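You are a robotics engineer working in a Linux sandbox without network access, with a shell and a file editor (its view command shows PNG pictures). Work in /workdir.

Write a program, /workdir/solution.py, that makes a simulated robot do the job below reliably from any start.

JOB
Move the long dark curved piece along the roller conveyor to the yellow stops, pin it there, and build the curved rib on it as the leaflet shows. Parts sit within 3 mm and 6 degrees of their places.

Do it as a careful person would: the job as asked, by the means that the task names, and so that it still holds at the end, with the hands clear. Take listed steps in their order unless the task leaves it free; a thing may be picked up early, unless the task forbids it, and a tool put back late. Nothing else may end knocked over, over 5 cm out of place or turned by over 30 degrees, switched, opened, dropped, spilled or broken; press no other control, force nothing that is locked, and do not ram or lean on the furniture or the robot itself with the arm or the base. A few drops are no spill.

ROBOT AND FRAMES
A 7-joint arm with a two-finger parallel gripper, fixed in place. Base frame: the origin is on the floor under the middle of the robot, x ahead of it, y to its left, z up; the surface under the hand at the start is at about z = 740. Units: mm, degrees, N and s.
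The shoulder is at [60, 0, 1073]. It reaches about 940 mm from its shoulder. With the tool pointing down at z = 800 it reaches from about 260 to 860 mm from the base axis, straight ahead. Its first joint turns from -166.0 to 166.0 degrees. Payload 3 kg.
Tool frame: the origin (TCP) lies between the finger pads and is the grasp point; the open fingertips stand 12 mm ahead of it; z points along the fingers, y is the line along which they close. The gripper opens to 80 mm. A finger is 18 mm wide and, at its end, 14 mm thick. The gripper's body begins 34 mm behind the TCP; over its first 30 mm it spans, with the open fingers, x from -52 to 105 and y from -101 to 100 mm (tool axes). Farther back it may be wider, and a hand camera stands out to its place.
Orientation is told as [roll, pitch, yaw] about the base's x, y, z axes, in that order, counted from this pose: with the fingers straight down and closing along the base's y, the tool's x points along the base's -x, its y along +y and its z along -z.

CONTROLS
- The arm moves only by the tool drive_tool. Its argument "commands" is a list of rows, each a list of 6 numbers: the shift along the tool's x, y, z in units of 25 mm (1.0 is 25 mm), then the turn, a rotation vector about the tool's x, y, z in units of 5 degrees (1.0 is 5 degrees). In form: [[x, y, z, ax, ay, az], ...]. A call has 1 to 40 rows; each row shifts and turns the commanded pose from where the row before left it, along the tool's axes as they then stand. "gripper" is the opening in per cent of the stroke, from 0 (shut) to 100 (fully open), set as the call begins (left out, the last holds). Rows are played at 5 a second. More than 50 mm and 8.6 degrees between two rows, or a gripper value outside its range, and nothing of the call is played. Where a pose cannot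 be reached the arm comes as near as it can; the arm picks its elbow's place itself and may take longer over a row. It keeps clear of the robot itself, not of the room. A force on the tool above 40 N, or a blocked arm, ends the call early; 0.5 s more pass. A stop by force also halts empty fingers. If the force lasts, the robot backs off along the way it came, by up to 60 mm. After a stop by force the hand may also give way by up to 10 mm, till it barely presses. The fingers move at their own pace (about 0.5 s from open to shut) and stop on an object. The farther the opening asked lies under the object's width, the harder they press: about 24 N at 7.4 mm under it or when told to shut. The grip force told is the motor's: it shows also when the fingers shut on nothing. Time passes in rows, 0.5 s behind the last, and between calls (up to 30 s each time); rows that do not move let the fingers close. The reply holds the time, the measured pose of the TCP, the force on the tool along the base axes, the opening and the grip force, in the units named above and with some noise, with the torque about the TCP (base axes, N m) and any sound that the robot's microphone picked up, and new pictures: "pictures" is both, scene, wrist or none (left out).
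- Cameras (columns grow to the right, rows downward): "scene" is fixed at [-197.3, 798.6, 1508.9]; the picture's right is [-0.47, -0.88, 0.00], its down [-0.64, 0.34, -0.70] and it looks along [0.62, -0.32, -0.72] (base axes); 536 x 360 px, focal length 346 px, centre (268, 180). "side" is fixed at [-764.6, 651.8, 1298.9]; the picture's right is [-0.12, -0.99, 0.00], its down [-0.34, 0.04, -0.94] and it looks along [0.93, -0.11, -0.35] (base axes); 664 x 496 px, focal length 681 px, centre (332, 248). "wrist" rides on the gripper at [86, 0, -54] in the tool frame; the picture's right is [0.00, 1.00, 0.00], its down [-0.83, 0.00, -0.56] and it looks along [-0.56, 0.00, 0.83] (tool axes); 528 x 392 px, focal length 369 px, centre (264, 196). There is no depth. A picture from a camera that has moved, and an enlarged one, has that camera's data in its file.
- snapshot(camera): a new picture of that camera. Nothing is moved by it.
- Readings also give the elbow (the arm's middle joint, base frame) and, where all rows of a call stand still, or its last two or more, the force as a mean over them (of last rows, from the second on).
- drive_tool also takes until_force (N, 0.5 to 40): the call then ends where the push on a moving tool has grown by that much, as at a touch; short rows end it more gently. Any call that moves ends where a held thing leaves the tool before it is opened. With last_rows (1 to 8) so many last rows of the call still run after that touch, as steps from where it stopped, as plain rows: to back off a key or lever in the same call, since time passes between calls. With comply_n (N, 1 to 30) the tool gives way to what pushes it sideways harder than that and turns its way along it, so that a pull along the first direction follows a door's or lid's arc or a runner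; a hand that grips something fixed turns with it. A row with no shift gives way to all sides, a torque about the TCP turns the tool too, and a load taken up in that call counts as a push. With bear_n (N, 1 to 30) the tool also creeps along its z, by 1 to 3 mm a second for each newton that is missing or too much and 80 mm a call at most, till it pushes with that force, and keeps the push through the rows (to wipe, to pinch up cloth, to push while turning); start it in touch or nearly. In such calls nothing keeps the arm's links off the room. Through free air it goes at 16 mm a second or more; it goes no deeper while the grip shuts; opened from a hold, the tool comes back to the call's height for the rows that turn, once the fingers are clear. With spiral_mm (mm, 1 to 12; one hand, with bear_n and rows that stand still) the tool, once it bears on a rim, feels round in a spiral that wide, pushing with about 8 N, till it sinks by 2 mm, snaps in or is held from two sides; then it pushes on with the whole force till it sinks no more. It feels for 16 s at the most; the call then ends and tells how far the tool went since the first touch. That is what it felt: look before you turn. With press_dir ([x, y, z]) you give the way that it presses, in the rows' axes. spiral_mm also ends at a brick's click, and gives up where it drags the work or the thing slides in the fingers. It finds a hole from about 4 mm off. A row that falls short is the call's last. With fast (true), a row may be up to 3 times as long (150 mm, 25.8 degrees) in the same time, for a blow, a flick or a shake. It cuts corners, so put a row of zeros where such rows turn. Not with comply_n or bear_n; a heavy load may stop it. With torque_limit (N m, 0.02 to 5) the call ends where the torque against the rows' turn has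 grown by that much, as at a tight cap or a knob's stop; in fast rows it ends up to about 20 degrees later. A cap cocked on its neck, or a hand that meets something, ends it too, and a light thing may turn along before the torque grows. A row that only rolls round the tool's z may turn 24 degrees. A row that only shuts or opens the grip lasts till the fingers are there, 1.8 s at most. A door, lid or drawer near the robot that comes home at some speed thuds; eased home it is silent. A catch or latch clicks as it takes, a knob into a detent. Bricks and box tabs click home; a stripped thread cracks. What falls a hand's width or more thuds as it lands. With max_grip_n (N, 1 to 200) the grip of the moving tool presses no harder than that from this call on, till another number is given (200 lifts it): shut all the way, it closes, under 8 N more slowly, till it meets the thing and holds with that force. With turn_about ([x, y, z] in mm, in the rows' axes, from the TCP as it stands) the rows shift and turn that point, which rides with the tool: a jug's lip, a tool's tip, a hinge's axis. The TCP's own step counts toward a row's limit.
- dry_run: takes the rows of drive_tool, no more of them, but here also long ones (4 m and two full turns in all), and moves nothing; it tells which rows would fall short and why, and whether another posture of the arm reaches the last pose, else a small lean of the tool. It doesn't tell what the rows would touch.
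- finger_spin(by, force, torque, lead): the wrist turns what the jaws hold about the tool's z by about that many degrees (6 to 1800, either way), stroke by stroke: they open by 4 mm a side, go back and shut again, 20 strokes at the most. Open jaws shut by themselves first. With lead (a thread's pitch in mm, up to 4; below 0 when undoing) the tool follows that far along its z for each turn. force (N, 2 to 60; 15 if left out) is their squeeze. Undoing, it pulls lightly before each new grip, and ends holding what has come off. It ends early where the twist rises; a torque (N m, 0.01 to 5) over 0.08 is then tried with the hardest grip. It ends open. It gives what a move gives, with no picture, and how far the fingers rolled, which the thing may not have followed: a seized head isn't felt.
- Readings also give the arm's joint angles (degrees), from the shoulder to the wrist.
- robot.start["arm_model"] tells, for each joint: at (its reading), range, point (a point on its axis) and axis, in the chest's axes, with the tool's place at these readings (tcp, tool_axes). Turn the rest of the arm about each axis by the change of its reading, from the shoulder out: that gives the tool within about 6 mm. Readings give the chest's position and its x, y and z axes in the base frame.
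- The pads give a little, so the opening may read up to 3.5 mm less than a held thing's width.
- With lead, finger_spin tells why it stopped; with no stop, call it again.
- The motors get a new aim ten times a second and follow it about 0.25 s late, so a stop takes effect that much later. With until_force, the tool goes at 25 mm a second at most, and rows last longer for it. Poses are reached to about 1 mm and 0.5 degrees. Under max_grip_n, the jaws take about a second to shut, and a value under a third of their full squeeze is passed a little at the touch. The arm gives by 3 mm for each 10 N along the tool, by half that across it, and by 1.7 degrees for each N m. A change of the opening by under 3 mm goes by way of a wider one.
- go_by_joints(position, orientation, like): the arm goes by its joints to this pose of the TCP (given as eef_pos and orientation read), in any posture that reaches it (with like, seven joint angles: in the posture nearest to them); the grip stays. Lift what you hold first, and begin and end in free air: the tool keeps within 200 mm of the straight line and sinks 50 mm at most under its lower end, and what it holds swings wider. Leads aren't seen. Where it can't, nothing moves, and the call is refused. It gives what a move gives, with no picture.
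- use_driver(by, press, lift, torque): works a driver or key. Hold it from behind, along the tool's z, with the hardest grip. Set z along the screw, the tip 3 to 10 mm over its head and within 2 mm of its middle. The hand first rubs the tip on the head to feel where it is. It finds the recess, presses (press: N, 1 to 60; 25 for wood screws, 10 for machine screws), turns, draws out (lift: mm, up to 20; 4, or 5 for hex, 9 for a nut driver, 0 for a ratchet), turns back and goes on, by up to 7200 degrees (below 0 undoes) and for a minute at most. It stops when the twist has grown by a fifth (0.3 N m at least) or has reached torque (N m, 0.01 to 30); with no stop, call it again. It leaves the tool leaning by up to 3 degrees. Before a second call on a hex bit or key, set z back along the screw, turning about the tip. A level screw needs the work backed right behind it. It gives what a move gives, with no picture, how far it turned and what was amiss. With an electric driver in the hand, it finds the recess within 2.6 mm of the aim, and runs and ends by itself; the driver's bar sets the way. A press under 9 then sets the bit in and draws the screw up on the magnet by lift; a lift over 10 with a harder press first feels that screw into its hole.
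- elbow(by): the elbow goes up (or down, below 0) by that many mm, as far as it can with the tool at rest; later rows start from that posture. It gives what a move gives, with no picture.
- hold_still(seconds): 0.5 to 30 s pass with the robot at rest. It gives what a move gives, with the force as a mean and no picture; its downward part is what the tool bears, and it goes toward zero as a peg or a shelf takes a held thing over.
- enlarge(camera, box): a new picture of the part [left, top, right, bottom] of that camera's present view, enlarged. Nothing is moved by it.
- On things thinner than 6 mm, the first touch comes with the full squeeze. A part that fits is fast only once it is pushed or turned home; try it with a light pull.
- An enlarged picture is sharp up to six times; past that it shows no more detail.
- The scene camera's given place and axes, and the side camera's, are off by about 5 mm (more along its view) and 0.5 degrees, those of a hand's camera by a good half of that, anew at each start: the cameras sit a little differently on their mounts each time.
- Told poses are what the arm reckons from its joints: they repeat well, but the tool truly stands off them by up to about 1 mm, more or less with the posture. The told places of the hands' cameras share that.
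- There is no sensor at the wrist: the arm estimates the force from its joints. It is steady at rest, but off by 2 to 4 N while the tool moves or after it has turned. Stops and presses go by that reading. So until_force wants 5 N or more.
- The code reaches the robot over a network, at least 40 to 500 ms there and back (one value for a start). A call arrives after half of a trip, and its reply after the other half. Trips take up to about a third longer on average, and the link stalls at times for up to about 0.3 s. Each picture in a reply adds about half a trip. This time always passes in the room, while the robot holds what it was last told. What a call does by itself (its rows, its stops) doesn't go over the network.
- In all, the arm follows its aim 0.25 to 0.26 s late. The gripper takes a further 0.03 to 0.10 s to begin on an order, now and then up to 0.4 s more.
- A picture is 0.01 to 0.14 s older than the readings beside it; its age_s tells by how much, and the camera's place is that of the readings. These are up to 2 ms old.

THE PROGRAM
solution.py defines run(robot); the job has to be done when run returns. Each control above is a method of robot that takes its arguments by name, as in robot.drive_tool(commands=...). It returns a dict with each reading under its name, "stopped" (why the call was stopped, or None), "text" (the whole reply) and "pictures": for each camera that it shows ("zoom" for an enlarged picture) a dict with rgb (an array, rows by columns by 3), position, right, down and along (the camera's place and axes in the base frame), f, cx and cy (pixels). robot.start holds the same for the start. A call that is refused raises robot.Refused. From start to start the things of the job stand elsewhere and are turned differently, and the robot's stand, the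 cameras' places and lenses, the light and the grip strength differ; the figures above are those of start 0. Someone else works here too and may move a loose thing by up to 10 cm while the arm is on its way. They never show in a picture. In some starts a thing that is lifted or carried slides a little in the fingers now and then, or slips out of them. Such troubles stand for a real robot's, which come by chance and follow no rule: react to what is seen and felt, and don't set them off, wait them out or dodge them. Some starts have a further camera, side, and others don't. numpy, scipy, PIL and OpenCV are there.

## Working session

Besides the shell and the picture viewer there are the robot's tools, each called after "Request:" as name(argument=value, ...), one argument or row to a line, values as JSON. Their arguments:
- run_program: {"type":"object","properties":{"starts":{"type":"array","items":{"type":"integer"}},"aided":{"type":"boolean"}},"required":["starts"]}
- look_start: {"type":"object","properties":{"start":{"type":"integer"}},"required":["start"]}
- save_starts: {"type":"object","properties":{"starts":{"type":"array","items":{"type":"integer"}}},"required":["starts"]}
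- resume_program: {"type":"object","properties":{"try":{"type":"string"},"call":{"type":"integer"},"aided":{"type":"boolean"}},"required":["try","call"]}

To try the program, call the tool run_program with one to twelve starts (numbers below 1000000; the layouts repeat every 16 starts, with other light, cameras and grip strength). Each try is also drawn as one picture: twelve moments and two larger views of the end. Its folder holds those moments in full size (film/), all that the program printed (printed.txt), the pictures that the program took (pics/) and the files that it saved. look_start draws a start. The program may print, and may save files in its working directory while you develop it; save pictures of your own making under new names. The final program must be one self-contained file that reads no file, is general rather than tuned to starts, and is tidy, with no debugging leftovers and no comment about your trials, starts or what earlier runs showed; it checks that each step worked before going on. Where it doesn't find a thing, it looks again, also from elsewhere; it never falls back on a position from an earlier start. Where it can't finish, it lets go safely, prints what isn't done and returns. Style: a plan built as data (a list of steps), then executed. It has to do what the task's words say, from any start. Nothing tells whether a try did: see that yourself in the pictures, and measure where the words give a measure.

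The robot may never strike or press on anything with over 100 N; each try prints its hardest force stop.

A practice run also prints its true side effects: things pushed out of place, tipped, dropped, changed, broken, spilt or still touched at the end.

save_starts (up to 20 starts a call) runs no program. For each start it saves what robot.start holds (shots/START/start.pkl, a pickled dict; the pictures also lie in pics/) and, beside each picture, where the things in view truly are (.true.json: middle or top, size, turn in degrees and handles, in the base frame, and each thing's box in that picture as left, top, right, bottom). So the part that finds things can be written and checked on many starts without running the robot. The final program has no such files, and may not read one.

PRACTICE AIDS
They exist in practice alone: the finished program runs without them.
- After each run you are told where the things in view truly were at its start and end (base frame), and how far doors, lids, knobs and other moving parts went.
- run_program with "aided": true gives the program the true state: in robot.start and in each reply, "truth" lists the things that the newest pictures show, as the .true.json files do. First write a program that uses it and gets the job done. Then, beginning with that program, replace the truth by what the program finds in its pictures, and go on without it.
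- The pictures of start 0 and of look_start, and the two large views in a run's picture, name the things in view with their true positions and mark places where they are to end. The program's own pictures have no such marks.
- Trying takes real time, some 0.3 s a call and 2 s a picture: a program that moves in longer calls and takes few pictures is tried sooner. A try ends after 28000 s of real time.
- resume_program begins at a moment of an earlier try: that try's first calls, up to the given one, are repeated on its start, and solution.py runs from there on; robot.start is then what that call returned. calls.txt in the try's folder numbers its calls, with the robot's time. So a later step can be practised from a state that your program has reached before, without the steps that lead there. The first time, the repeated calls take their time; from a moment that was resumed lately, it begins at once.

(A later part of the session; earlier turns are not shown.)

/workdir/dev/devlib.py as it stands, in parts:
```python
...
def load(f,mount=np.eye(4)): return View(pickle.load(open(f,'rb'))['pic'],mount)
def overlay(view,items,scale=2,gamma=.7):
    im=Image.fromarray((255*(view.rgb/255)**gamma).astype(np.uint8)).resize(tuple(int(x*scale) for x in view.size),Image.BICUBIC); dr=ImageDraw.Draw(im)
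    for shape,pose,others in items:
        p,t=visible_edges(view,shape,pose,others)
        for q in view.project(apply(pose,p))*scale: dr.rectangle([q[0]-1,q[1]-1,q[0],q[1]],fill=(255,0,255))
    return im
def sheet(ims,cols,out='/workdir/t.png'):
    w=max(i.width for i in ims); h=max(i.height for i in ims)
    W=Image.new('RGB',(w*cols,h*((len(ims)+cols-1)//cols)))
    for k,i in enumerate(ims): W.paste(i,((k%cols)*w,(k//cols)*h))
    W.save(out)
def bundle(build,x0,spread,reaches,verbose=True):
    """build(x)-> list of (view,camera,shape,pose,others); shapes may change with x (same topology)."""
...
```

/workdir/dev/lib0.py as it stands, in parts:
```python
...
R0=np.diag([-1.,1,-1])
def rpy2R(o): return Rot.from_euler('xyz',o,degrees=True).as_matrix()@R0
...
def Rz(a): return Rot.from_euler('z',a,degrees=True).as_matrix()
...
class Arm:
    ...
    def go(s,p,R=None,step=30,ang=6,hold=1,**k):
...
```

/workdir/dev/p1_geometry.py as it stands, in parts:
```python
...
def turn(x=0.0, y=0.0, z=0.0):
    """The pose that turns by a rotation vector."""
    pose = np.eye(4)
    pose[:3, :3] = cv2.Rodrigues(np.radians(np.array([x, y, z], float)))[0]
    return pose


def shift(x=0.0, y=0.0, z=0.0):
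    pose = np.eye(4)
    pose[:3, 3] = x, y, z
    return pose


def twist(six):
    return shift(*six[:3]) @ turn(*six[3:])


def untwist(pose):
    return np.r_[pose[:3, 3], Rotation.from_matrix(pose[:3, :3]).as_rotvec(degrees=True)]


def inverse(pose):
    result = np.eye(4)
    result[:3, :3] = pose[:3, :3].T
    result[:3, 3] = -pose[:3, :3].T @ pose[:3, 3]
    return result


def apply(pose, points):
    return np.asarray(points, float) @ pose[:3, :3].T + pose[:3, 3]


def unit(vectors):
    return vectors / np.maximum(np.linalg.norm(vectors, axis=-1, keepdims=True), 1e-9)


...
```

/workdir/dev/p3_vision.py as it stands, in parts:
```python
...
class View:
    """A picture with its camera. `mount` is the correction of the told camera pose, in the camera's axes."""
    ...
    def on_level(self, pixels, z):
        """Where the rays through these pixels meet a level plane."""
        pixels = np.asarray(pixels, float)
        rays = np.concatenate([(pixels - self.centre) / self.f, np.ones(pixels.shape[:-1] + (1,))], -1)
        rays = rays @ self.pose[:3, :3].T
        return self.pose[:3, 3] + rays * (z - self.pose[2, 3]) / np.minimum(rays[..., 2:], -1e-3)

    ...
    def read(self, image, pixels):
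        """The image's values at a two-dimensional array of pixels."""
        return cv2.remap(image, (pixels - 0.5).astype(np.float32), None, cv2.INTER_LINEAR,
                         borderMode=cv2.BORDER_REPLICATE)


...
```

View /workdir/t.png

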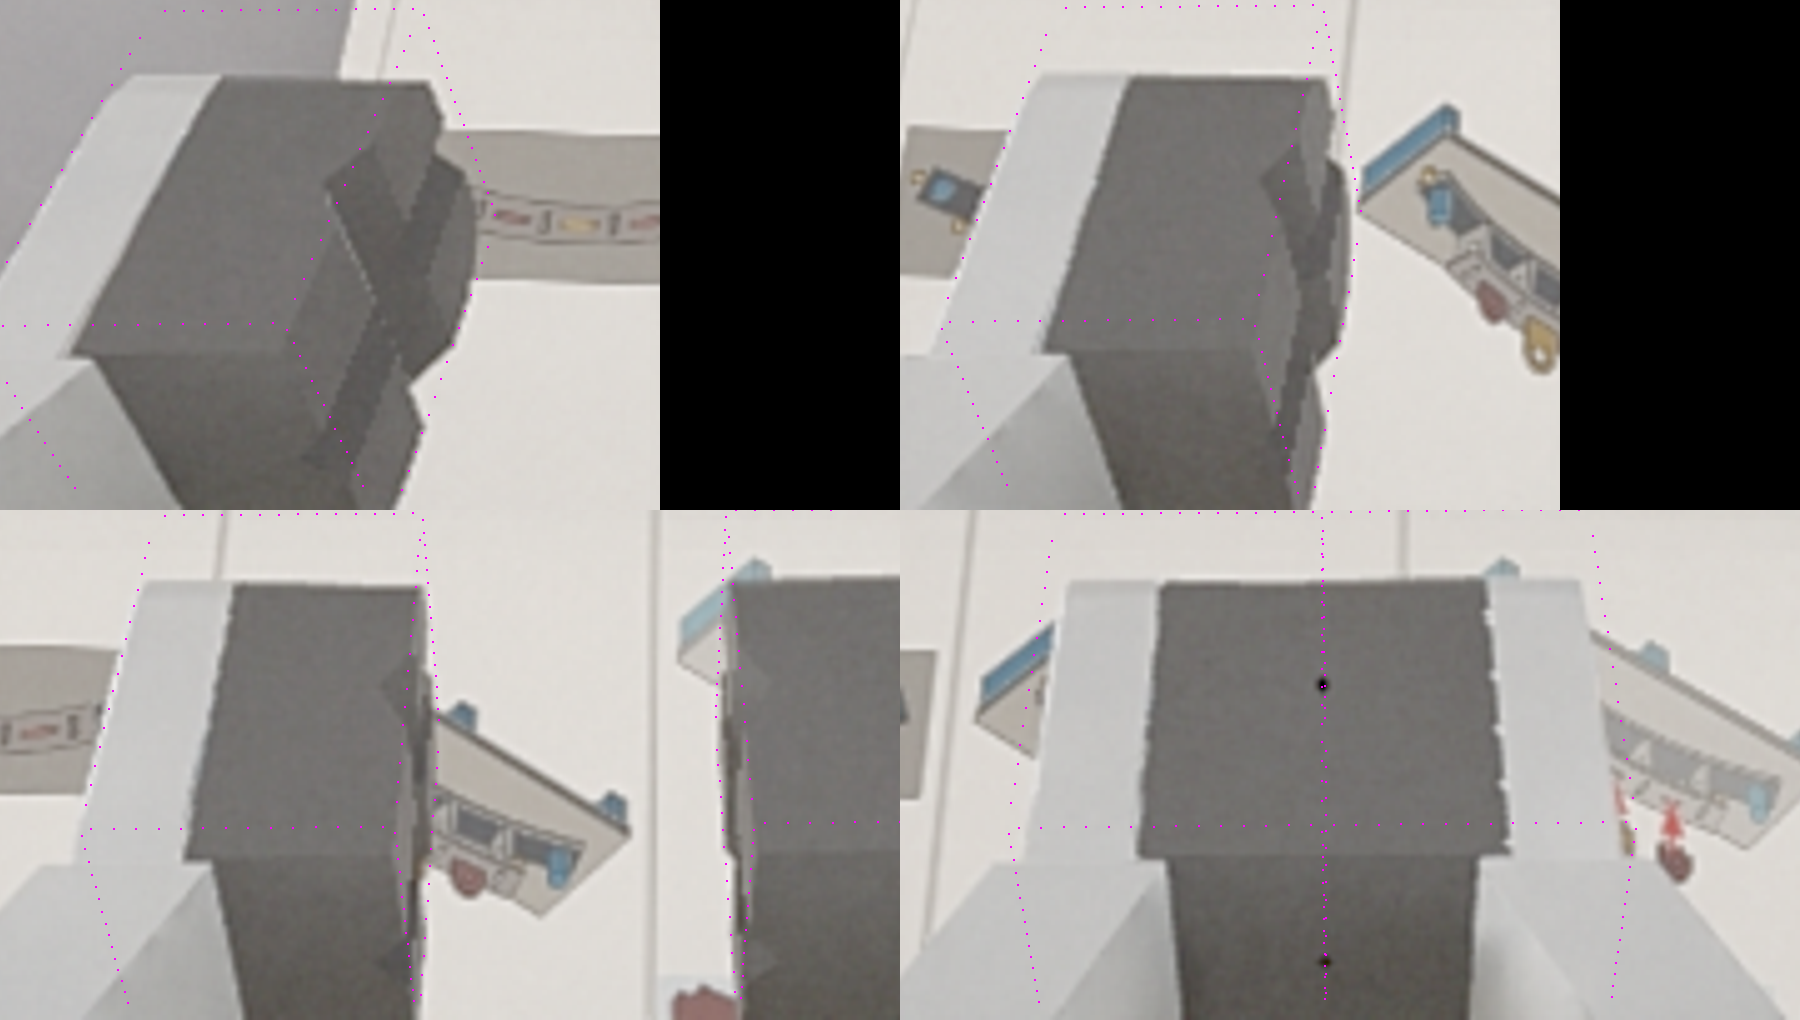

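```bash
cd /workdir/dev; cat > m4.py <<'EOF'
from devlib import *
import glob
np.set_printoptions(precision=1,suppress=True,linewidth=170)
x=np.load('cal0.npy'); M=twist(x[:6]); F=shift(523,311,788)@turn(z=-45)@twist(np.r_[x[6:9],0,0,x[9]])
V=[load(f,M) for f in sorted(glob.glob('../runs/003_start0/v*.pkl'))+[f'../runs/005_start0/c{k}.pkl' for k in (1,3,5,6,9,10)]]
names=['rail','flange','far','webrack','webfoot','lugrack','lugfoot','holder','holdfoot','bat1','bat2']
B=np.array([[-620,200,-61,-57,-44,-2],[-620,200,-80,-61,-48,-44],[-620,200,77,81,-44,-2],[-277,-113,-180,-140,-45,-37],[-288,-102,-180,-140,-48,-45],[-54,64,-180,-140,-45,-37],[-65,75,-180,-140,-48,-45],[131,199,-175,-145,-45,-22],[120,210,-175,-145,-48,-45],[-533,-517,-189,-130,-48,-36],[-413,-397,-189,-130,-48,-36]],float)
class Q(Prism):
    CELL=1.0
def bl(b): return Q([[b[0],b[2]],[b[1],b[2]],[b[1],b[3]],[b[0],b[3]]],b[4],b[5],edges='t',spacing=4.3)
def build(x):
    sh=[bl(b) for b in x.reshape(-1,6)]
    return [(v,v.pose,sh,F,[]) for v in V]
y=bundle(build,B.ravel(),np.tile([5,5,3,3,.01,3],len(B)),[8,6,4,3,2,1.5])
for n,b in zip(names,y.reshape(-1,6)): print(n,b)
sheet([overlay(v,[(s,p,o)],1) for v,c,s,p,o in [build(y)[k] for k in (0,1,4,6,8,12)]],3)
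# pad edges
MOUNT=np.array([[0,-.8268,-.5625,86.08],[1,0,0,0],[0,-.5625,.8268,-54.2],[0,0,0,1]])
class Lines:
    def __init__(s,segs):
        R=[]
        for a,b in segs:
            a,b=np.array(a,float),np.array(b,float)
            for t in np.linspace(0,1,12): R.append(np.r_[a+(b-a)*t,unit(b-a),1,0,0,1,0,0,0])
        s.edges=np.array(R)
    def hides(s,e,p): return np.zeros(len(p),bool)
V=[(load(f'../runs/006_start0/fing{g}.pkl'),g*.4) for g in (100,50,20,0)]
def pads(g,w):
    xt,zt,xs,ys0,ys1,zu,yu0,yu1=g
    return [Lines([s for k in (-1,1) for s in ([(xt,k*(w+2),zt),(xt,k*(w+7),zt)],[(xs,k*(w+ys0),-5),(xs,k*(w+ys1),7)],[(7,k*(w+yu0),zu),(2,k*(w+yu1),zu)])])]
def build(x): return [(v,MOUNT@M,pads(x,w),np.eye(4),[]) for v,w in V]
np.set_printoptions(precision=2)
y=bundle(build,[7.5,9.5,8.5,8.3,8.3,-7,7.2,7.2],[2]*8,[6,4,3,2,1.5,1.5]); print(y)
EOF
python3 m4.py
```

```text
n 7760 support 0.771 med 0.288
rail [-620.   200.   -58.7  -55.5  -44.    -4.2]
flange [-619.6  202.2  -75.   -59.5  -48.   -44.9]
far [-620.   196.8   77.2   80.   -44.    -3.7]
webrack [-279.6 -110.  -181.3 -137.4  -45.   -37.3]
webfoot [-290.9 -103.  -178.7 -138.2  -48.   -44.1]
lugrack [ -56.8   67.1 -181.3 -137.2  -45.   -37.2]
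lugfoot [ -70.9   74.1 -182.  -137.3  -48.   -45.4]
holder [ 132.4  198.9 -172.1 -149.   -45.   -22.8]
holdfoot [ 123.1  209.5 -172.8 -146.5  -48.   -45.5]
bat1 [-532.5 -516.7 -189.3 -130.   -48.   -36.2]
bat2 [-412.4 -396.8 -189.3 -130.   -48.   -36.5]
n 288 support 0.691 med 0.237
[ 7.16  9.09 10.36  8.12  8.08 -8.59  6.73  6.75]
```

View /workdir/t.png

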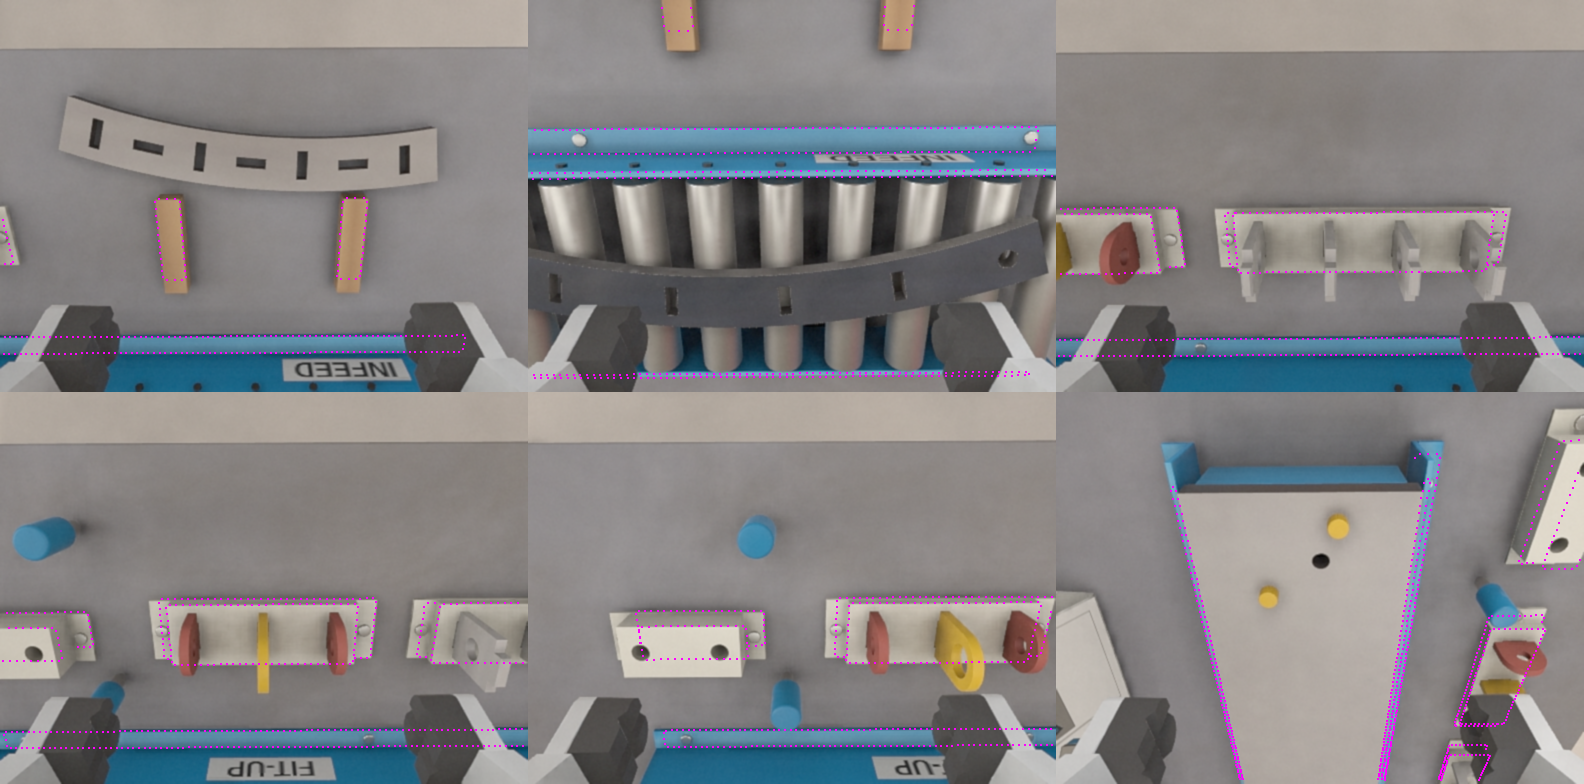

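```bash
cd /workdir/dev; cat > m5.py <<'EOF'
from devlib import *
np.set_printoptions(precision=1,suppress=True,linewidth=170)
x=np.load('cal0.npy'); M=twist(x[:6]); F=shift(523,311,788)@turn(z=-45)@twist(np.r_[x[6:9],0,0,x[9]])
def at(f,px,z): return apply(inverse(F),load(f,M).on_level(px,F[2,3]+z))
for z in (-48,-20,-16,-12):
    print(z,at('../runs/003_start0/v40.pkl',[[214,285],[95,285],[89,250],[218,250],[216,223],[192,260],[112,260]],z)[:,:2].tolist().__repr__()[:0],at('../runs/003_start0/v40.pkl',[[214,285],[95,285],[89,250],[218,250],[216,223],[192,260],[112,260]],z)[:,:2].ravel())
    print('   c6',at('../runs/005_start0/c6.pkl',[[458,104],[445,163]],z)[:,:2].ravel())
print(at('../runs/003_start0/v00.pkl',[[165,293],[187,293],[157,199],[183,199],[338,292],[359,292]],-36)[:,:2].ravel())
print('table edge',at('../runs/003_start0/v00.pkl',[[100,47],[400,48]],-48)[:,:2].ravel())
print('conv',at('../runs/005_start0/long0.pkl',[[477,64],[435,330]],-4)[:,:2].ravel(),at('../runs/005_start0/c4.pkl',[[37,72]],-4))
print('leaflet',at('../runs/003_start0/leaf0.pkl',[[528-398/3,392-592/3],[528-1497/3,392-637/3]],-48)[:,:2].ravel())
import json
for i in range(16):
    s=pickle.load(open(f'../shots/{i}/start.pkl','rb')); d=json.load(open(f'../shots/{i}/pics/000_scene.true.json'))
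    eye=[t for t in d['things'] if t['name']=='lifting eye'][0]['centre']
    print(i,[(t['centre'][0]-eye[0],t['centre'][1]-eye[1],t['centre'][2],t['yaw'],t['size']) for c in('scene','side','wrist') for t in json.load(open(f'../shots/{i}/pics/000_{c}.true.json'))['things'] if 'leaf' in t['name']][:1],end=' ')
print(set(t['name'] for i in range(16) for c in('scene','side','wrist') for t in json.load(open(f'../shots/{i}/pics/000_{c}.true.json'))['things']))
v=View(pickle.load(open('../shots/0/start.pkl','rb'))['pictures']['scene']); print('table',apply(inverse(F),v.on_level([[350,88],[283,359],[190,68]],740)))
EOF
python3 m5.py
```

```text
-48  [ 141.  -120.   227.4 -120.5  227.2 -148.9  136.8 -148.4  137.3 -169.   155.6 -140.6  212.2 -140.9]
   c6 [ 195.  -167.3  141.6 -166.8]
-20  [ 136.6 -138.1  212.6 -138.5  212.4 -163.4  132.9 -163.   133.3 -181.1  149.4 -156.1  199.2 -156.4]
   c6 [ 200.2 -152.6  151.5 -152.1]
-16  [ 136.  -140.6  210.4 -141.   210.3 -165.5  132.4 -165.1  132.8 -182.8  148.6 -158.4  197.4 -158.6]
   c6 [ 201.  -150.5  153.  -150. ]
-12  [ 135.4 -143.2  208.3 -143.6  208.2 -167.6  131.8 -167.2  132.2 -184.6  147.7 -160.6  195.5 -160.8]
   c6 [ 201.8 -148.4  154.4 -147.9]
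[-396.8 -120.1 -412.1 -120.1 -398.1 -189.8 -414.6 -189.7 -517.5 -120.4 -532.1 -120.3]
table edge [-370.4 -280.1 -546.2 -278.9]
conv [-639.1  -58.2 -638.3   76.6] [[236.6 -57.7  -4. ]]
leaflet [-325.2  206.7  101.8  179.7]
0 [] 1 [] 2 [] 3 [] 4 [] 5 [] 6 [] 7 [] 8 [] 9 [] 10 [] 11 [] 12 [] 13 [] 14 [] 15 [] {'lifting eye', 'web plate', 'short curved strip', 'fixing lug', 'locating pin', 'long dark curved piece', 'conveyor roller'}
table [[ 472.9 -272.9  -49.2]
 [-619.9 -286.9  -49.2]
 [ 428.4  439.8  -49.2]]
```

```bash
cd /workdir; cat > dev/e3.py <<'EOF'
import time
def run(robot):
    A=Arm(robot)
    O=np.array([523,311,788.]); S=Rz(-45)
    W=lambda u,v,z: O+S@np.array([u-4.6,v+159.9,z])
    R=Rz(45)@R0
    a=robot.dry_run(commands=[[0,0,1,0,0,0],[-20,20,0,0,0,0]]); print({k:v for k,v in a.items()})
    a=robot.dry_run(commands=[[0,0,1,0,0,0],[-2,2,0,0,0,0]]); print({k:v for k,v in a.items()})
    A.go(W(0,0,60),R,hold=0)
    def show(a,t=''):
        print(t,a['t'],a['eef_pos'],a['orientation'],a['force'],a['width'],a['stopped'])
    show(A.last,'arrive')
    for k in range(3):
        a=robot.drive_tool(commands=[[0]*6],pictures='wrist'); show(a); p=a['pictures']['wrist']; print('   ',p['position'],p['along'],np.round(rpy2R(a['orientation']).T@(p['position']-a['eef_pos']),2))
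    for d in (.2,.2,.2,-.2,-.2,-.5,.5,1,-1):
        show(robot.drive_tool(commands=[[d/25,0,0,0,0,0]]),f'dx {d}')
    for d in (.2,.2,-.2,-.2,.5):
        show(robot.drive_tool(commands=[[0,0,0,0,d/5,d/5]]),f'rot {d}')
    A.p=np.array(a['eef_pos']); A.go(W(0,0,20),R,hold=0); A.go(W(0,0,20),R,gripper=40); show(A.last,'above')
    a=robot.drive_tool(commands=[[0,0,1/25,0,0,0]]*16,until_force=6); show(a,'touch'); print(a['text'][-330:])
    show(robot.hold_still(seconds=.5),'still')
    for d in (1,1,1,-1,-1,-1,-1,-1,-1):
        show(robot.drive_tool(commands=[[0,0,d/25,0,0,0]]+[[0]*6]*2),f'dz {d}')
    show(robot.drive_tool(commands=[[0,0,-1,0,0,0]]*3),'up')
EOF
cat dev/lib0.py dev/e3.py > solution.py
```

```text
(no output)
```

Request:
run_program(
  starts=[0],
)

```text
start 0: the program ran to its end; ended at 35 s after 34 calls; force stops 0; side effects: none; picture: runs/007_start0/film.png
truly, at the start (base frame, mm): long dark curved piece middle [327.0, 730.0, 792.0], turned -45.0 degrees; short curved strip middle [153.0, 597.0, 744.0], turned -50.0 degrees; web plate middle [333.0, 501.0, 771.0], turned 45.0 degrees; web plate middle [366.0, 469.0, 771.0], turned 45.0 degrees; web plate middle [398.0, 436.0, 771.0], turned 45.0 degrees; web plate middle [431.0, 404.0, 771.0], turned 45.0 degrees; fixing lug middle [491.0, 344.0, 764.0], turned 45.0 degrees; lifting eye middle [523.0, 311.0, 773.0], turned 45.0 degrees; fixing lug middle [556.0, 278.0, 764.0], turned 45.0 degrees; locating pin middle [623.0, 265.0, 764.0], turned -60.0 degrees; locating pin middle [556.0, 178.0, 764.0], turned -176.0 degrees
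truly, at the end (base frame, mm): long dark curved piece middle [327.0, 730.0, 792.0], turned -45.0 degrees; short curved strip middle [153.0, 597.0, 744.0], turned -50.0 degrees; web plate middle [333.0, 501.0, 771.0], turned 45.0 degrees; web plate middle [366.0, 469.0, 771.0], turned 45.0 degrees; web plate middle [398.0, 436.0, 771.0], turned 45.0 degrees; web plate middle [431.0, 404.0, 771.0], turned 45.0 degrees; fixing lug middle [491.0, 344.0, 764.0], turned 45.0 degrees; lifting eye middle [523.0, 311.0, 773.0], turned 45.0 degrees; fixing lug middle [556.0, 278.0, 764.0], turned 45.0 degrees; locating pin middle [623.0, 265.0, 764.0], turned -60.0 degrees; locating pin middle [556.0, 178.0, 764.0], turned -176.0 degrees; conveyor roller middle [484.0, 590.0, 776.0], turned to 0.0 degrees (shut 0.0, open 360.0); conveyor roller middle [456.0, 619.0, 776.0], turned to 0.0 degrees (shut 0.0, open 360.0); curved rib leaflet middle [760.0, 703.0, 873.0], turned -49.0 degrees; conveyor roller middle [428.0, 647.0, 776.0], turned to 0.0 degrees (shut 0.0, open 360.0); conveyor roller middle [400.0, 675.0, 776.0], turned to -0.0 degrees (shut 0.0, open 360.0)
truly, parts that move: conveyor roller turns from 0 (shut) to 360 (open) degrees: 0 at the start, 0 to 0 on the way, 0 at the end; conveyor roller turns from 0 (shut) to 360 (open) degrees: 0 at the start, 0 to 0 on the way, 0 at the end; conveyor roller turns from 0 (shut) to 360 (open) degrees: 0 at the start, 0 to 0 on the way, 0 at the end; conveyor roller turns from 0 (shut) to 360 (open) degrees: -0 at the start, -0 to -0 on the way, -0 at the end

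dx 0.2 7.5 [632.2, 427.3, 847.2] [0.1, 0.0, 45.1] [0.8, -1.4, 1.9] 79.9 None
dx 0.2 8.2 [632.2, 427.3, 847.2] [0.1, 0.0, 45.1] [0.7, -1.4, 1.6] 79.9 None
dx -0.2 9.0 [632.2, 427.3, 847.2] [0.1, 0.0, 45.1] [0.7, -1.4, 1.5] 79.9 None
dx -0.2 9.8 [632.2, 427.3, 847.2] [0.1, 0.0, 45.1] [0.7, -1.4, 1.4] 79.9 None
dx -0.5 10.6 [632.2, 427.3, 847.2] [0.1, 0.0, 45.1] [0.6, -1.0, 1.2] 79.9 None
dx 0.5 11.3 [632.2, 427.3, 847.2] [0.1, 0.0, 45.1] [0.8, -1.2, 1.1] 79.9 None
dx 1 12.1 [632.1, 426.6, 847.5] [0.1, -0.1, 45.1] [1.0, -1.1, 1.2] 79.9 None
dx -1 12.9 [632.3, 427.3, 847.2] [0.1, 0.0, 45.1] [0.4, -0.8, 1.2] 79.9 None
rot 0.2 13.6 [632.4, 427.2, 847.4] [0.1, 0.0, 45.1] [0.6, -0.8, 1.6] 79.9 None
rot 0.2 14.4 [632.4, 427.3, 847.4] [-0.1, 0.4, 44.6] [1.1, 0.1, 0.6] 79.9 None
rot -0.2 15.2 [632.4, 427.4, 847.4] [-0.1, 0.4, 44.6] [0.8, -0.1, 0.3] 79.9 None
rot -0.2 15.9 [632.3, 427.2, 847.5] [0.1, 0.0, 45.1] [0.9, -0.2, 0.1] 79.9 None
rot 0.5 16.7 [632.4, 427.4, 847.4] [-0.1, 0.4, 44.6] [1.3, -0.4, -0.5] 79.9 None
above 18.8 [633.0, 427.4, 807.9] [0.1, 0.0, 44.6] [0.0, -1.1, 1.2] 31.7 None
touch 21.8 [632.8, 427.4, 800.3] [0.1, 0.0, 44.6] [0.7, -0.8, -0.9] 31.7 stopped in row 12: the force on the tool changed by as much as was asked; the commanded pose now lies on the row's line, as far along as the tool got
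303.0, 165.0, 1214.9]
joints allow a turn about the tool's z of: [150.0, -220.0]
chest position: [0.1, -0.0, 1072.9]
chest axes: [[1.0, 0.0, 0.0], [0.0, 1.0, 0.0], [0.0, 0.0, 1.0]]
stopped in row 12: the force on the tool changed by as much as was asked; the commanded pose now lies on the row's line, as far along as the tool got
still 22.9 [632.8, 427.4, 800.3] [0.1, 0.0, 44.6] [0.4, -1.0, -1.2] 31.7 None
dz 1 24.1 [632.9, 427.5, 800.3] [0.0, 0.0, 44.6] [0.8, -1.0, 0.9] 31.7 None
dz 1 25.3 [632.9, 427.5, 800.3] [0.0, 0.0, 44.6] [0.2, -1.6, 2.9] 31.7 None
dz 1 26.4 [632.9, 427.5, 800.3] [0.0, 0.0, 44.6] [-0.6, -2.1, 4.5] 31.7 None
dz -1 27.6 [632.9, 427.5, 800.3] [0.0, 0.0, 44.6] [0.1, -1.3, 2.9] 31.7 None
dz -1 28.8 [632.9, 427.5, 800.3] [0.0, 0.0, 44.6] [0.6, -1.1, 1.2] 31.7 None
dz -1 29.9 [632.8, 427.5, 800.3] [0.1, 0.0, 44.6] [1.0, -0.9, -1.6] 31.7 None
dz -1 31.1 [632.8, 427.4, 801.4] [0.1, 0.0, 44.6] [1.7, -0.5, -2.2] 31.7 None
dz -1 32.3 [632.9, 427.5, 802.5] [0.1, 0.0, 44.6] [1.9, -0.7, -2.3] 31.7 None
dz -1 33.5 [632.7, 427.5, 803.3] [0.1, 0.0, 44.6] [1.0, -0.6, -4.0] 31.7 None
up 34.6 [632.8, 426.7, 877.5] [0.1, 0.0, 44.6] [1.2, 0.8, -3.3] 31.7 None
```

```bash
cd /workdir; head -30 runs/007_start0/printed.txt
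```

```text
{'stopped': None, 'text': 'would fall short: row 2 (row 2: the arm is stretched; short by 358.0 mm and 0.0 degrees; no clear posture reaches the last pose from here)', 'would fall short': 'row 2 (row 2: the arm is stretched; short by 358.0 mm and 0.0 degrees; no clear posture reaches the last pose from here)', 'pictures': {}}
{'stopped': None, 'text': 'every row is in reach', 'every row is in reach': '', 'pictures': {}}
arrive 3.5 [632.2, 427.5, 847.3] [0.1, 0.0, 45.1] [0.5, -1.1, 2.3] 79.9 None
 4.3 [632.2, 427.3, 847.2] [0.1, 0.0, 45.1] [0.7, -0.8, 2.1] 79.9 None
    [571.6 366.3 901.5] [ 0.396   0.4006 -0.8263] [ 8.598e+01 -4.000e-02 -5.430e+01]
 5.1 [632.2, 427.3, 847.2] [0.1, 0.0, 45.1] [0.9, -1.0, 2.0] 79.9 None
    [571.6 366.3 901.6] [ 0.396   0.4006 -0.8263] [ 8.598e+01 -4.000e-02 -5.440e+01]
 5.9 [632.2, 427.3, 847.2] [0.1, 0.0, 45.1] [1.0, -1.0, 1.9] 79.9 None
    [571.6 366.3 901.5] [ 0.396   0.4005 -0.8263] [ 8.598e+01 -4.000e-02 -5.430e+01]
dx 0.2 6.7 [632.2, 427.3, 847.2] [0.1, 0.0, 45.1] [0.8, -1.2, 2.1] 79.9 None
dx 0.2 7.5 [632.2, 427.3, 847.2] [0.1, 0.0, 45.1] [0.8, -1.4, 1.9] 79.9 None
dx 0.2 8.2 [632.2, 427.3, 847.2] [0.1, 0.0, 45.1] [0.7, -1.4, 1.6] 79.9 None
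dx -0.2 9.0 [632.2, 427.3, 847.2] [0.1, 0.0, 45.1] [0.7, -1.4, 1.5] 79.9 None
dx -0.2 9.8 [632.2, 427.3, 847.2] [0.1, 0.0, 45.1] [0.7, -1.4, 1.4] 79.9 None
dx -0.5 10.6 [632.2, 427.3, 847.2] [0.1, 0.0, 45.1] [0.6, -1.0, 1.2] 79.9 None
dx 0.5 11.3 [632.2, 427.3, 847.2] [0.1, 0.0, 45.1] [0.8, -1.2, 1.1] 79.9 None
dx 1 12.1 [632.1, 426.6, 847.5] [0.1, -0.1, 45.1] [1.0, -1.1, 1.2] 79.9 None
dx -1 12.9 [632.3, 427.3, 847.2] [0.1, 0.0, 45.1] [0.4, -0.8, 1.2] 79.9 None
rot 0.2 13.6 [632.4, 427.2, 847.4] [0.1, 0.0, 45.1] [0.6, -0.8, 1.6] 79.9 None
rot 0.2 14.4 [632.4, 427.3, 847.4] [-0.1, 0.4, 44.6] [1.1, 0.1, 0.6] 79.9 None
rot -0.2 15.2 [632.4, 427.4, 847.4] [-0.1, 0.4, 44.6] [0.8, -0.1, 0.3] 79.9 None
rot -0.2 15.9 [632.3, 427.2, 847.5] [0.1, 0.0, 45.1] [0.9, -0.2, 0.1] 79.9 None
rot 0.5 16.7 [632.4, 427.4, 847.4] [-0.1, 0.4, 44.6] [1.3, -0.4, -0.5] 79.9 None
above 18.8 [633.0, 427.4, 807.9] [0.1, 0.0, 44.6] [0.0, -1.1, 1.2] 31.7 None
touch 21.8 [632.8, 427.4, 800.3] [0.1, 0.0, 44.6] [0.7, -0.8, -0.9] 31.7 stopped in row 12: the force on the tool changed by as much as was asked; the commanded pose now lies on the row's line, as far along as the tool got
303.0, 165.0, 1214.9]
joints allow a turn about the tool's z of: [150.0, -220.0]
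chest position: [0.1, -0.0, 1072.9]
chest axes: [[1.0, 0.0, 0.0], [0.0, 1.0, 0.0], [0.0, 0.0, 1.0]]
stopped in row 12: the force on the tool changed by as much as was asked; the commanded pose now lies on the row's line, as far along as the tool got
```

```bash
cd /workdir; cat > dev/e3.py <<'EOF'
def run(robot):
    A=Arm(robot)
    O=np.array([523,311,788.]); S=Rz(-45)
    W=lambda u,v,z: O+S@np.array([u-4.6,v+159.9,z])
    R=Rz(45)@R0
    A.go(W(0,0,100),R,hold=0)
    rng=np.random.default_rng(0); L=[]
    def do(rows,tag):
        a=robot.drive_tool(commands=[[float(x) for x in np.array(r)/[25,25,25,5,5,5]] for r in rows])
        L.append((tag,rows,a['eef_pos'],a['orientation'],a['joint angles']))
    for k in range(14): do([[.2,0,0,0,0,0]],'x')
    for k in range(8): do([[0,0,0,0,0,.1]],'rz')
    for size in (1,3,8):
        for k in range(10): do([np.r_[rng.normal(size=3)*size,0,0,0]],f'r{size}')
    for k in range(12):
        d=rng.normal(size=3)*.5
        do([[d[0],d[1],-6,0,0,d[2]*.5],[0]*6,[0,0,6,0,0,0]],'bob')
    for k in range(12):
        d=rng.normal(size=3)*.5
        do([[d[0]+4,d[1]+4,-4,2,2,2+d[2]*.5],[0]*6,[-4,-4,4,-2,-2,-2]],'all')
    for k in range(10): do([[0,0,1,0,0,0]],'z')
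    pickle.dump(L,open('L.pkl','wb'))
EOF
cat dev/lib0.py dev/e3.py > solution.py
```

```text
(no output)
```

Request:
run_program(
  starts=[0],
)

```text
start 0: the program ran to its end; ended at 80 s after 87 calls; force stops 0; side effects: none; picture: runs/008_start0/film.png
truly, at the start (base frame, mm): long dark curved piece middle [327.0, 730.0, 792.0], turned -45.0 degrees; short curved strip middle [153.0, 597.0, 744.0], turned -50.0 degrees; web plate middle [333.0, 501.0, 771.0], turned 45.0 degrees; web plate middle [366.0, 469.0, 771.0], turned 45.0 degrees; web plate middle [398.0, 436.0, 771.0], turned 45.0 degrees; web plate middle [431.0, 404.0, 771.0], turned 45.0 degrees; fixing lug middle [491.0, 344.0, 764.0], turned 45.0 degrees; lifting eye middle [523.0, 311.0, 773.0], turned 45.0 degrees; fixing lug middle [556.0, 278.0, 764.0], turned 45.0 degrees; locating pin middle [623.0, 265.0, 764.0], turned -60.0 degrees; locating pin middle [556.0, 178.0, 764.0], turned -176.0 degrees
truly, at the end (base frame, mm): long dark curved piece middle [327.0, 730.0, 792.0], turned -45.0 degrees; short curved strip middle [153.0, 597.0, 744.0], turned -50.0 degrees; web plate middle [333.0, 501.0, 771.0], turned 45.0 degrees; web plate middle [366.0, 469.0, 771.0], turned 45.0 degrees; web plate middle [398.0, 436.0, 771.0], turned 45.0 degrees; web plate middle [431.0, 404.0, 771.0], turned 45.0 degrees; fixing lug middle [491.0, 344.0, 764.0], turned 45.0 degrees; lifting eye middle [523.0, 311.0, 773.0], turned 45.0 degrees; fixing lug middle [556.0, 278.0, 764.0], turned 45.0 degrees; locating pin middle [623.0, 265.0, 764.0], turned -60.0 degrees; locating pin middle [556.0, 178.0, 764.0], turned -176.0 degrees; conveyor roller middle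 [484.0, 590.0, 776.0], turned to 0.0 degrees (shut 0.0, open 360.0); conveyor roller middle [456.0, 619.0, 776.0], turned to 0.0 degrees (shut 0.0, open 360.0); curved rib leaflet middle [760.0, 703.0, 873.0], turned -49.0 degrees; conveyor roller middle [428.0, 647.0, 776.0], turned to 0.0 degrees (shut 0.0, open 360.0); conveyor roller middle [400.0, 675.0, 776.0], turned to -0.0 degrees (shut 0.0, open 360.0)
truly, parts that move: conveyor roller turns from 0 (shut) to 360 (open) degrees: 0 at the start, 0 to 0 on the way, 0 at the end; conveyor roller turns from 0 (shut) to 360 (open) degrees: 0 at the start, 0 to 0 on the way, 0 at the end; conveyor roller turns from 0 (shut) to 360 (open) degrees: 0 at the start, 0 to 0 on the way, 0 at the end; conveyor roller turns from 0 (shut) to 360 (open) degrees: -0 at the start, -0 to -0 on the way, -0 at the end
```

```bash
cd /workdir/dev; cat > m6.py <<'EOF'
from devlib import *
np.set_printoptions(precision=2,suppress=True,linewidth=170)
L=pickle.load(open('../runs/008_start0/L.pkl','rb'))
C=np.eye(4); Cs=[];Ms=[]
for tag,rows,p,o,j in L:
    for r in rows: C=C@twist(np.array(r,float))
    T=np.eye(4); T[:3,:3]=Rotation.from_euler('xyz',o,degrees=True).as_matrix()@np.diag([-1.,1,-1]); T[:3,3]=p
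    Cs.append(C); Ms.append(T)
from scipy.optimize import least_squares
f=lambda x: np.array([untwist(inverse(Ms[0]@twist(x)@c)@m) for c,m in zip(Cs,Ms)])
x=least_squares(lambda x:f(x).ravel(),np.zeros(6)).x; E=f(x)
tags=np.array([l[0] for l in L])
for t in dict.fromkeys(tags): print(t,'mean',E[tags==t].mean(0),'sd',E[tags==t].std(0))
print(E[:22].T); print(E[-10:].T)
EOF
python3 m6.py
```

```text
x mean [-0.17 -0.03  0.1   0.   -0.15 -0.16] sd [0.29 0.26 0.18 0.   0.   0.  ]
rz mean [-0.38  0.1  -0.01  0.   -0.15 -0.05] sd [0.03 0.04 0.05 0.   0.   0.15]
r1 mean [-0.12  0.11 -0.26  0.   -0.15  0.04] sd [0.26 0.39 0.39 0.   0.   0.  ]
r3 mean [-0.02  0.01  0.18  0.   -0.14  0.04] sd [0.34 0.38 0.23 0.   0.03 0.  ]
r8 mean [ 0.11 -0.23  0.07  0.02 -0.12  0.04] sd [0.22 0.22 0.36 0.04 0.05 0.  ]
bob mean [ 0.01 -0.05  0.02  0.   -0.1   0.06] sd [0.25 0.26 0.21 0.   0.05 0.16]
all mean [ 0.08  0.16 -0.31  0.04 -0.02 -0.01] sd [0.29 0.26 0.28 0.13 0.14 0.15]
z mean [ 0.45 -0.07  0.25 -0.19  0.04  0.2 ] sd [0.09 0.11 0.12 0.   0.   0.  ]
[[ 0.13 -0.07 -0.27 -0.47 -0.67  0.05 -0.15 -0.42 -0.55  0.31  0.25  0.05 -0.15 -0.35 -0.35 -0.35 -0.42 -0.35 -0.42 -0.42 -0.35 -0.42]
 [-0.36 -0.36 -0.36 -0.36 -0.36  0.28  0.28  0.21  0.28  0.07  0.07  0.07  0.07  0.07  0.07  0.07  0.14  0.07  0.14  0.14  0.07  0.14]
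 [ 0.34  0.24  0.34  0.34  0.34 -0.06 -0.06 -0.06 -0.06 -0.16  0.04  0.04  0.04  0.04  0.04  0.04 -0.06  0.04  0.04 -0.06 -0.06 -0.06]
 [ 0.    0.    0.    0.    0.    0.    0.    0.    0.    0.    0.    0.    0.    0.    0.    0.    0.    0.    0.    0.    0.    0.  ]
 [-0.15 -0.15 -0.15 -0.15 -0.15 -0.15 -0.15 -0.15 -0.15 -0.15 -0.15 -0.15 -0.15 -0.15 -0.15 -0.15 -0.15 -0.15 -0.15 -0.15 -0.15 -0.15]
 [-0.16 -0.16 -0.16 -0.16 -0.16 -0.16 -0.16 -0.16 -0.16 -0.16 -0.16 -0.16 -0.16 -0.16 -0.26  0.14  0.04 -0.06 -0.16 -0.26  0.14  0.04]]
[[ 0.46  0.46  0.32  0.53  0.53  0.6   0.53  0.39  0.32  0.38]
 [-0.15 -0.15 -0.15  0.06 -0.22 -0.    0.07  0.07  0.   -0.21]
 [ 0.07  0.17  0.27  0.27  0.37  0.17  0.37  0.37  0.37  0.07]
 [-0.19 -0.19 -0.19 -0.19 -0.19 -0.19 -0.19 -0.19 -0.19 -0.19]
 [ 0.04  0.04  0.04  0.04  0.04  0.04  0.04  0.04  0.04  0.04]
 [ 0.2   0.2   0.2   0.2   0.2   0.2   0.2   0.2   0.2   0.2 ]]
```

```bash
cd /workdir/dev; cat >> m6.py <<'EOF'
print()
for l,c in list(zip(L,Cs))[:14:2]+list(zip(L,Cs))[22:34]+list(zip(L,Cs))[64:76]:
    T=Ms[0]@twist(x)@c; print(l[0],l[2],l[3],'cmd',T[:3,3],Rotation.from_matrix(T[:3,:3]@np.diag([-1.,1,-1])).as_euler('xyz',degrees=True))
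EOF
python3 m6.py | tail -31
```

```text
x [632.5, 427.1, 887.6] [-0.1, -0.1, 45.2] cmd [632.34 427.45 887.94] [-0.1   0.05 45.04]
x [632.5, 427.1, 887.6] [-0.1, -0.1, 45.2] cmd [632.05 427.16 887.94] [-0.1   0.05 45.04]
x [632.5, 427.1, 887.6] [-0.1, -0.1, 45.2] cmd [631.77 426.88 887.94] [-0.1   0.05 45.04]
x [631.4, 426.9, 888.0] [-0.1, -0.1, 45.2] cmd [631.49 426.6  887.94] [-0.1   0.05 45.04]
x [631.4, 426.9, 888.0] [-0.1, -0.1, 45.2] cmd [631.21 426.31 887.94] [-0.1   0.05 45.04]
x [630.7, 425.9, 887.9] [-0.1, -0.1, 45.2] cmd [630.92 426.03 887.94] [-0.1   0.05 45.04]
x [630.7, 425.9, 887.9] [-0.1, -0.1, 45.2] cmd [630.64 425.75 887.94] [-0.1   0.05 45.04]
r1 [630.5, 425.4, 887.5] [-0.1, -0.1, 44.2] cmd [630.5  425.42 887.3 ] [-0.1   0.05 44.24]
r1 [630.4, 425.6, 887.6] [-0.1, -0.1, 44.2] cmd [630.8  424.96 886.94] [-0.1   0.05 44.24]
r1 [629.9, 424.4, 887.4] [-0.1, -0.1, 44.2] cmd [629.21 424.73 887.64] [-0.1   0.05 44.24]
r1 [630.3, 425.5, 888.5] [-0.1, -0.1, 44.2] cmd [630.55 425.17 887.6 ] [-0.1   0.05 44.24]
r1 [632.0, 426.8, 889.2] [-0.1, -0.1, 44.2] cmd [632.36 426.64 888.84] [-0.1   0.05 44.24]
r1 [633.8, 427.2, 889.1] [-0.1, -0.1, 44.2] cmd [633.27 426.76 889.16] [-0.1   0.05 44.24]
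r1 [632.2, 427.7, 888.9] [-0.1, -0.1, 44.2] cmd [632.25 427.22 889.29] [-0.1   0.05 44.24]
r1 [631.6, 426.0, 889.3] [-0.1, -0.1, 44.2] cmd [631.73 425.79 888.94] [-0.1   0.05 44.24]
r1 [631.2, 425.3, 889.9] [-0.1, -0.1, 44.2] cmd [631.02 425.23 889.68] [-0.1   0.05 44.24]
r1 [631.9, 425.2, 890.1] [-0.1, -0.1, 44.2] cmd [632.   425.54 889.46] [-0.1   0.05 44.24]
r3 [634.2, 427.4, 889.6] [-0.1, -0.1, 44.2] cmd [634.61 427.21 889.94] [-0.1   0.05 44.24]
r3 [632.8, 426.9, 888.9] [-0.1, -0.1, 44.2] cmd [632.99 426.53 888.87] [-0.1   0.05 44.24]
all [638.0, 446.2, 818.0] [-0.2, 0.2, 43.8] cmd [637.77 445.7  817.56] [-0.1   0.05 43.57]
all [638.3, 445.4, 817.6] [-0.1, 0.1, 43.7] cmd [638.48 445.27 817.57] [-0.1   0.05 43.5 ]
all [637.6, 444.8, 818.3] [0.0, -0.1, 43.2] cmd [637.88 445.23 817.58] [-0.1   0.05 43.51]
all [636.5, 445.1, 818.1] [-0.1, 0.2, 43.3] cmd [637.   444.96 817.59] [-0.1   0.04 43.22]
all [637.1, 446.1, 818.2] [-0.2, -0.2, 43.2] cmd [637.42 445.82 817.6 ] [-0.11  0.04 43.13]
all [637.0, 445.9, 817.9] [-0.1, -0.1, 43.2] cmd [637.12 445.4  817.61] [-0.11  0.04 43.04]
all [636.6, 444.8, 818.2] [-0.1, 0.2, 43.6] cmd [637.11 444.81 817.62] [-0.1   0.05 43.51]
all [637.1, 444.1, 817.5] [0.0, 0.0, 43.1] cmd [637.41 444.14 817.63] [-0.1   0.04 43.24]
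all [637.1, 443.9, 817.6] [-0.4, -0.1, 43.4] cmd [637.47 443.9  817.64] [-0.1   0.05 43.46]
all [637.7, 443.9, 818.0] [-0.1, 0.2, 43.8] cmd [637.64 443.71 817.65] [-0.09  0.05 43.83]
all [638.0, 443.0, 817.6] [0.0, -0.1, 44.1] cmd [637.56 443.2  817.66] [-0.09  0.06 44.12]
all [638.1, 443.5, 818.1] [-0.4, 0.0, 44.1] cmd [638.23 443.83 817.67] [-0.09  0.06 44.2 ]
```

```bash
cd /workdir; python3 - <<'EOF'
s=open('dev/e3.py').read()
a=s.index("    for k in range(14)"); b=s.index("    pickle.dump")
s=s[:a]+'''    for ax,n in ((0,22),(1,14),(2,14)):
        d=R.T@np.eye(3)[ax]*.2
        for k in range(n): do([np.r_[d,0,0,0]],f'b{ax}')
    d=R.T@np.eye(3)[0]*.2
    for k in range(12): do([np.r_[-d,0,0,0]],'back')
    for k in range(12): do([[0,0,0,0,.1,0]],'ry')
'''+s[b:]
open('dev/e3.py','w').write(s)
EOF
cat dev/lib0.py dev/e3.py > solution.py
```

```text
(no output)
```

Request:
run_program(
  starts=[0],
)

```text
start 0: the program ran to its end; ended at 60 s after 75 calls; force stops 0; side effects: none; picture: runs/009_start0/film.png
truly, at the start (base frame, mm): long dark curved piece middle [327.0, 730.0, 792.0], turned -45.0 degrees; short curved strip middle [153.0, 597.0, 744.0], turned -50.0 degrees; web plate middle [333.0, 501.0, 771.0], turned 45.0 degrees; web plate middle [366.0, 469.0, 771.0], turned 45.0 degrees; web plate middle [398.0, 436.0, 771.0], turned 45.0 degrees; web plate middle [431.0, 404.0, 771.0], turned 45.0 degrees; fixing lug middle [491.0, 344.0, 764.0], turned 45.0 degrees; lifting eye middle [523.0, 311.0, 773.0], turned 45.0 degrees; fixing lug middle [556.0, 278.0, 764.0], turned 45.0 degrees; locating pin middle [623.0, 265.0, 764.0], turned -60.0 degrees; locating pin middle [556.0, 178.0, 764.0], turned -176.0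 degrees
truly, at the end (base frame, mm): long dark curved piece middle [327.0, 730.0, 792.0], turned -45.0 degrees; short curved strip middle [153.0, 597.0, 744.0], turned -50.0 degrees; web plate middle [333.0, 501.0, 771.0], turned 45.0 degrees; web plate middle [366.0, 469.0, 771.0], turned 45.0 degrees; web plate middle [398.0, 436.0, 771.0], turned 45.0 degrees; web plate middle [431.0, 404.0, 771.0], turned 45.0 degrees; fixing lug middle [491.0, 344.0, 764.0], turned 45.0 degrees; lifting eye middle [523.0, 311.0, 773.0], turned 45.0 degrees; fixing lug middle [556.0, 278.0, 764.0], turned 45.0 degrees; locating pin middle [623.0, 265.0, 764.0], turned -60.0 degrees; locating pin middle [556.0, 178.0, 764.0], turned -176.0 degrees; conveyor roller middle [484.0, 590.0, 776.0], turned to 0.0 degrees (shut 0.0, open 360.0); conveyor roller middle [456.0, 619.0, 776.0], turned to 0.0 degrees (shut 0.0, open 360.0); curved rib leaflet middle [760.0, 703.0, 873.0], turned -49.0 degrees; conveyor roller middle [428.0, 647.0, 776.0], turned to 0.0 degrees (shut 0.0, open 360.0); conveyor roller middle [400.0, 675.0, 776.0], turned to -0.0 degrees (shut 0.0, open 360.0)
truly, parts that move: conveyor roller turns from 0 (shut) to 360 (open) degrees: 0 at the start, 0 to 0 on the way, 0 at the end; conveyor roller turns from 0 (shut) to 360 (open) degrees: 0 at the start, 0 to 0 on the way, 0 at the end; conveyor roller turns from 0 (shut) to 360 (open) degrees: 0 at the start, 0 to 0 on the way, 0 at the end; conveyor roller turns from 0 (shut) to 360 (open) degrees: -0 at the start, -0 to -0 on the way, -0 at the end
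```

```bash
cd /workdir/dev; python3 - <<'EOF'
import pickle,numpy as np
L=pickle.load(open('../runs/009_start0/L.pkl','rb'))
last=None
for k,l in enumerate(L):
    v=np.r_[l[2],l[3]]
    if last is None or np.abs(v-last).max()>.15: print(k,l[0],l[2],l[3],l[4]); last=v
EOF
```

```text
0 b0 [632.5, 427.1, 887.6] [-0.1, -0.1, 45.2] [32.8, 40.9, 4.9, 85.9, -4.2, 53.2, -6.2]
2 b0 [632.8, 427.8, 887.5] [-0.1, 0.0, 45.2] [32.8, 41.1, 4.9, 85.6, -4.2, 53.4, -6.2]
3 b0 [632.9, 427.5, 887.8] [-0.1, -0.1, 45.2] [32.8, 41.0, 4.9, 85.7, -4.2, 53.3, -6.2]
9 b0 [634.0, 427.0, 887.8] [-0.1, -0.1, 45.2] [32.8, 41.1, 4.9, 85.6, -4.2, 53.4, -6.3]
11 b0 [634.2, 427.7, 888.2] [-0.1, -0.1, 45.2] [32.8, 41.2, 4.9, 85.4, -4.2, 53.5, -6.2]
12 b0 [634.4, 427.6, 888.3] [-0.1, -0.1, 45.2] [32.8, 41.2, 4.9, 85.4, -4.2, 53.5, -6.2]
18 b0 [635.3, 427.2, 888.1] [-0.1, -0.1, 45.2] [32.7, 41.3, 4.9, 85.2, -4.2, 53.6, -6.3]
21 b0 [635.7, 428.1, 888.1] [-0.1, -0.1, 45.2] [32.8, 41.5, 4.9, 84.9, -4.2, 53.7, -6.3]
29 b1 [636.3, 429.1, 888.3] [-0.1, -0.1, 45.2] [32.8, 41.6, 4.9, 84.6, -4.2, 53.8, -6.3]
30 b1 [636.1, 429.2, 888.2] [-0.1, -0.1, 45.2] [32.8, 41.6, 4.9, 84.6, -4.2, 53.8, -6.3]
33 b1 [635.2, 429.5, 888.0] [-0.1, -0.1, 45.2] [32.9, 41.6, 4.9, 84.8, -4.2, 53.8, -6.2]
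39 b2 [635.3, 429.5, 889.2] [-0.1, -0.1, 45.2] [32.9, 41.5, 5.0, 84.7, -4.2, 53.9, -6.2]
44 b2 [635.2, 429.5, 890.2] [-0.1, -0.1, 45.2] [32.9, 41.4, 5.0, 84.7, -4.2, 54.0, -6.2]
49 b2 [635.4, 429.5, 891.2] [-0.1, -0.1, 45.2] [32.9, 41.3, 5.0, 84.7, -4.2, 54.1, -6.2]
57 back [634.2, 429.9, 891.1] [-0.1, -0.1, 45.2] [32.9, 41.2, 5.0, 84.9, -4.2, 54.0, -6.1]
65 ry [633.9, 429.3, 890.9] [-0.3, 0.4, 45.2] [33.0, 41.3, 4.9, 84.6, -4.3, 54.7, -6.0]
68 ry [634.1, 429.3, 891.0] [0.2, 0.5, 45.2] [32.8, 41.4, 5.1, 84.3, -4.0, 55.0, -6.3]
70 ry [634.0, 429.5, 890.9] [0.1, 1.0, 45.2] [32.9, 41.7, 5.0, 83.7, -4.1, 55.8, -6.2]
```

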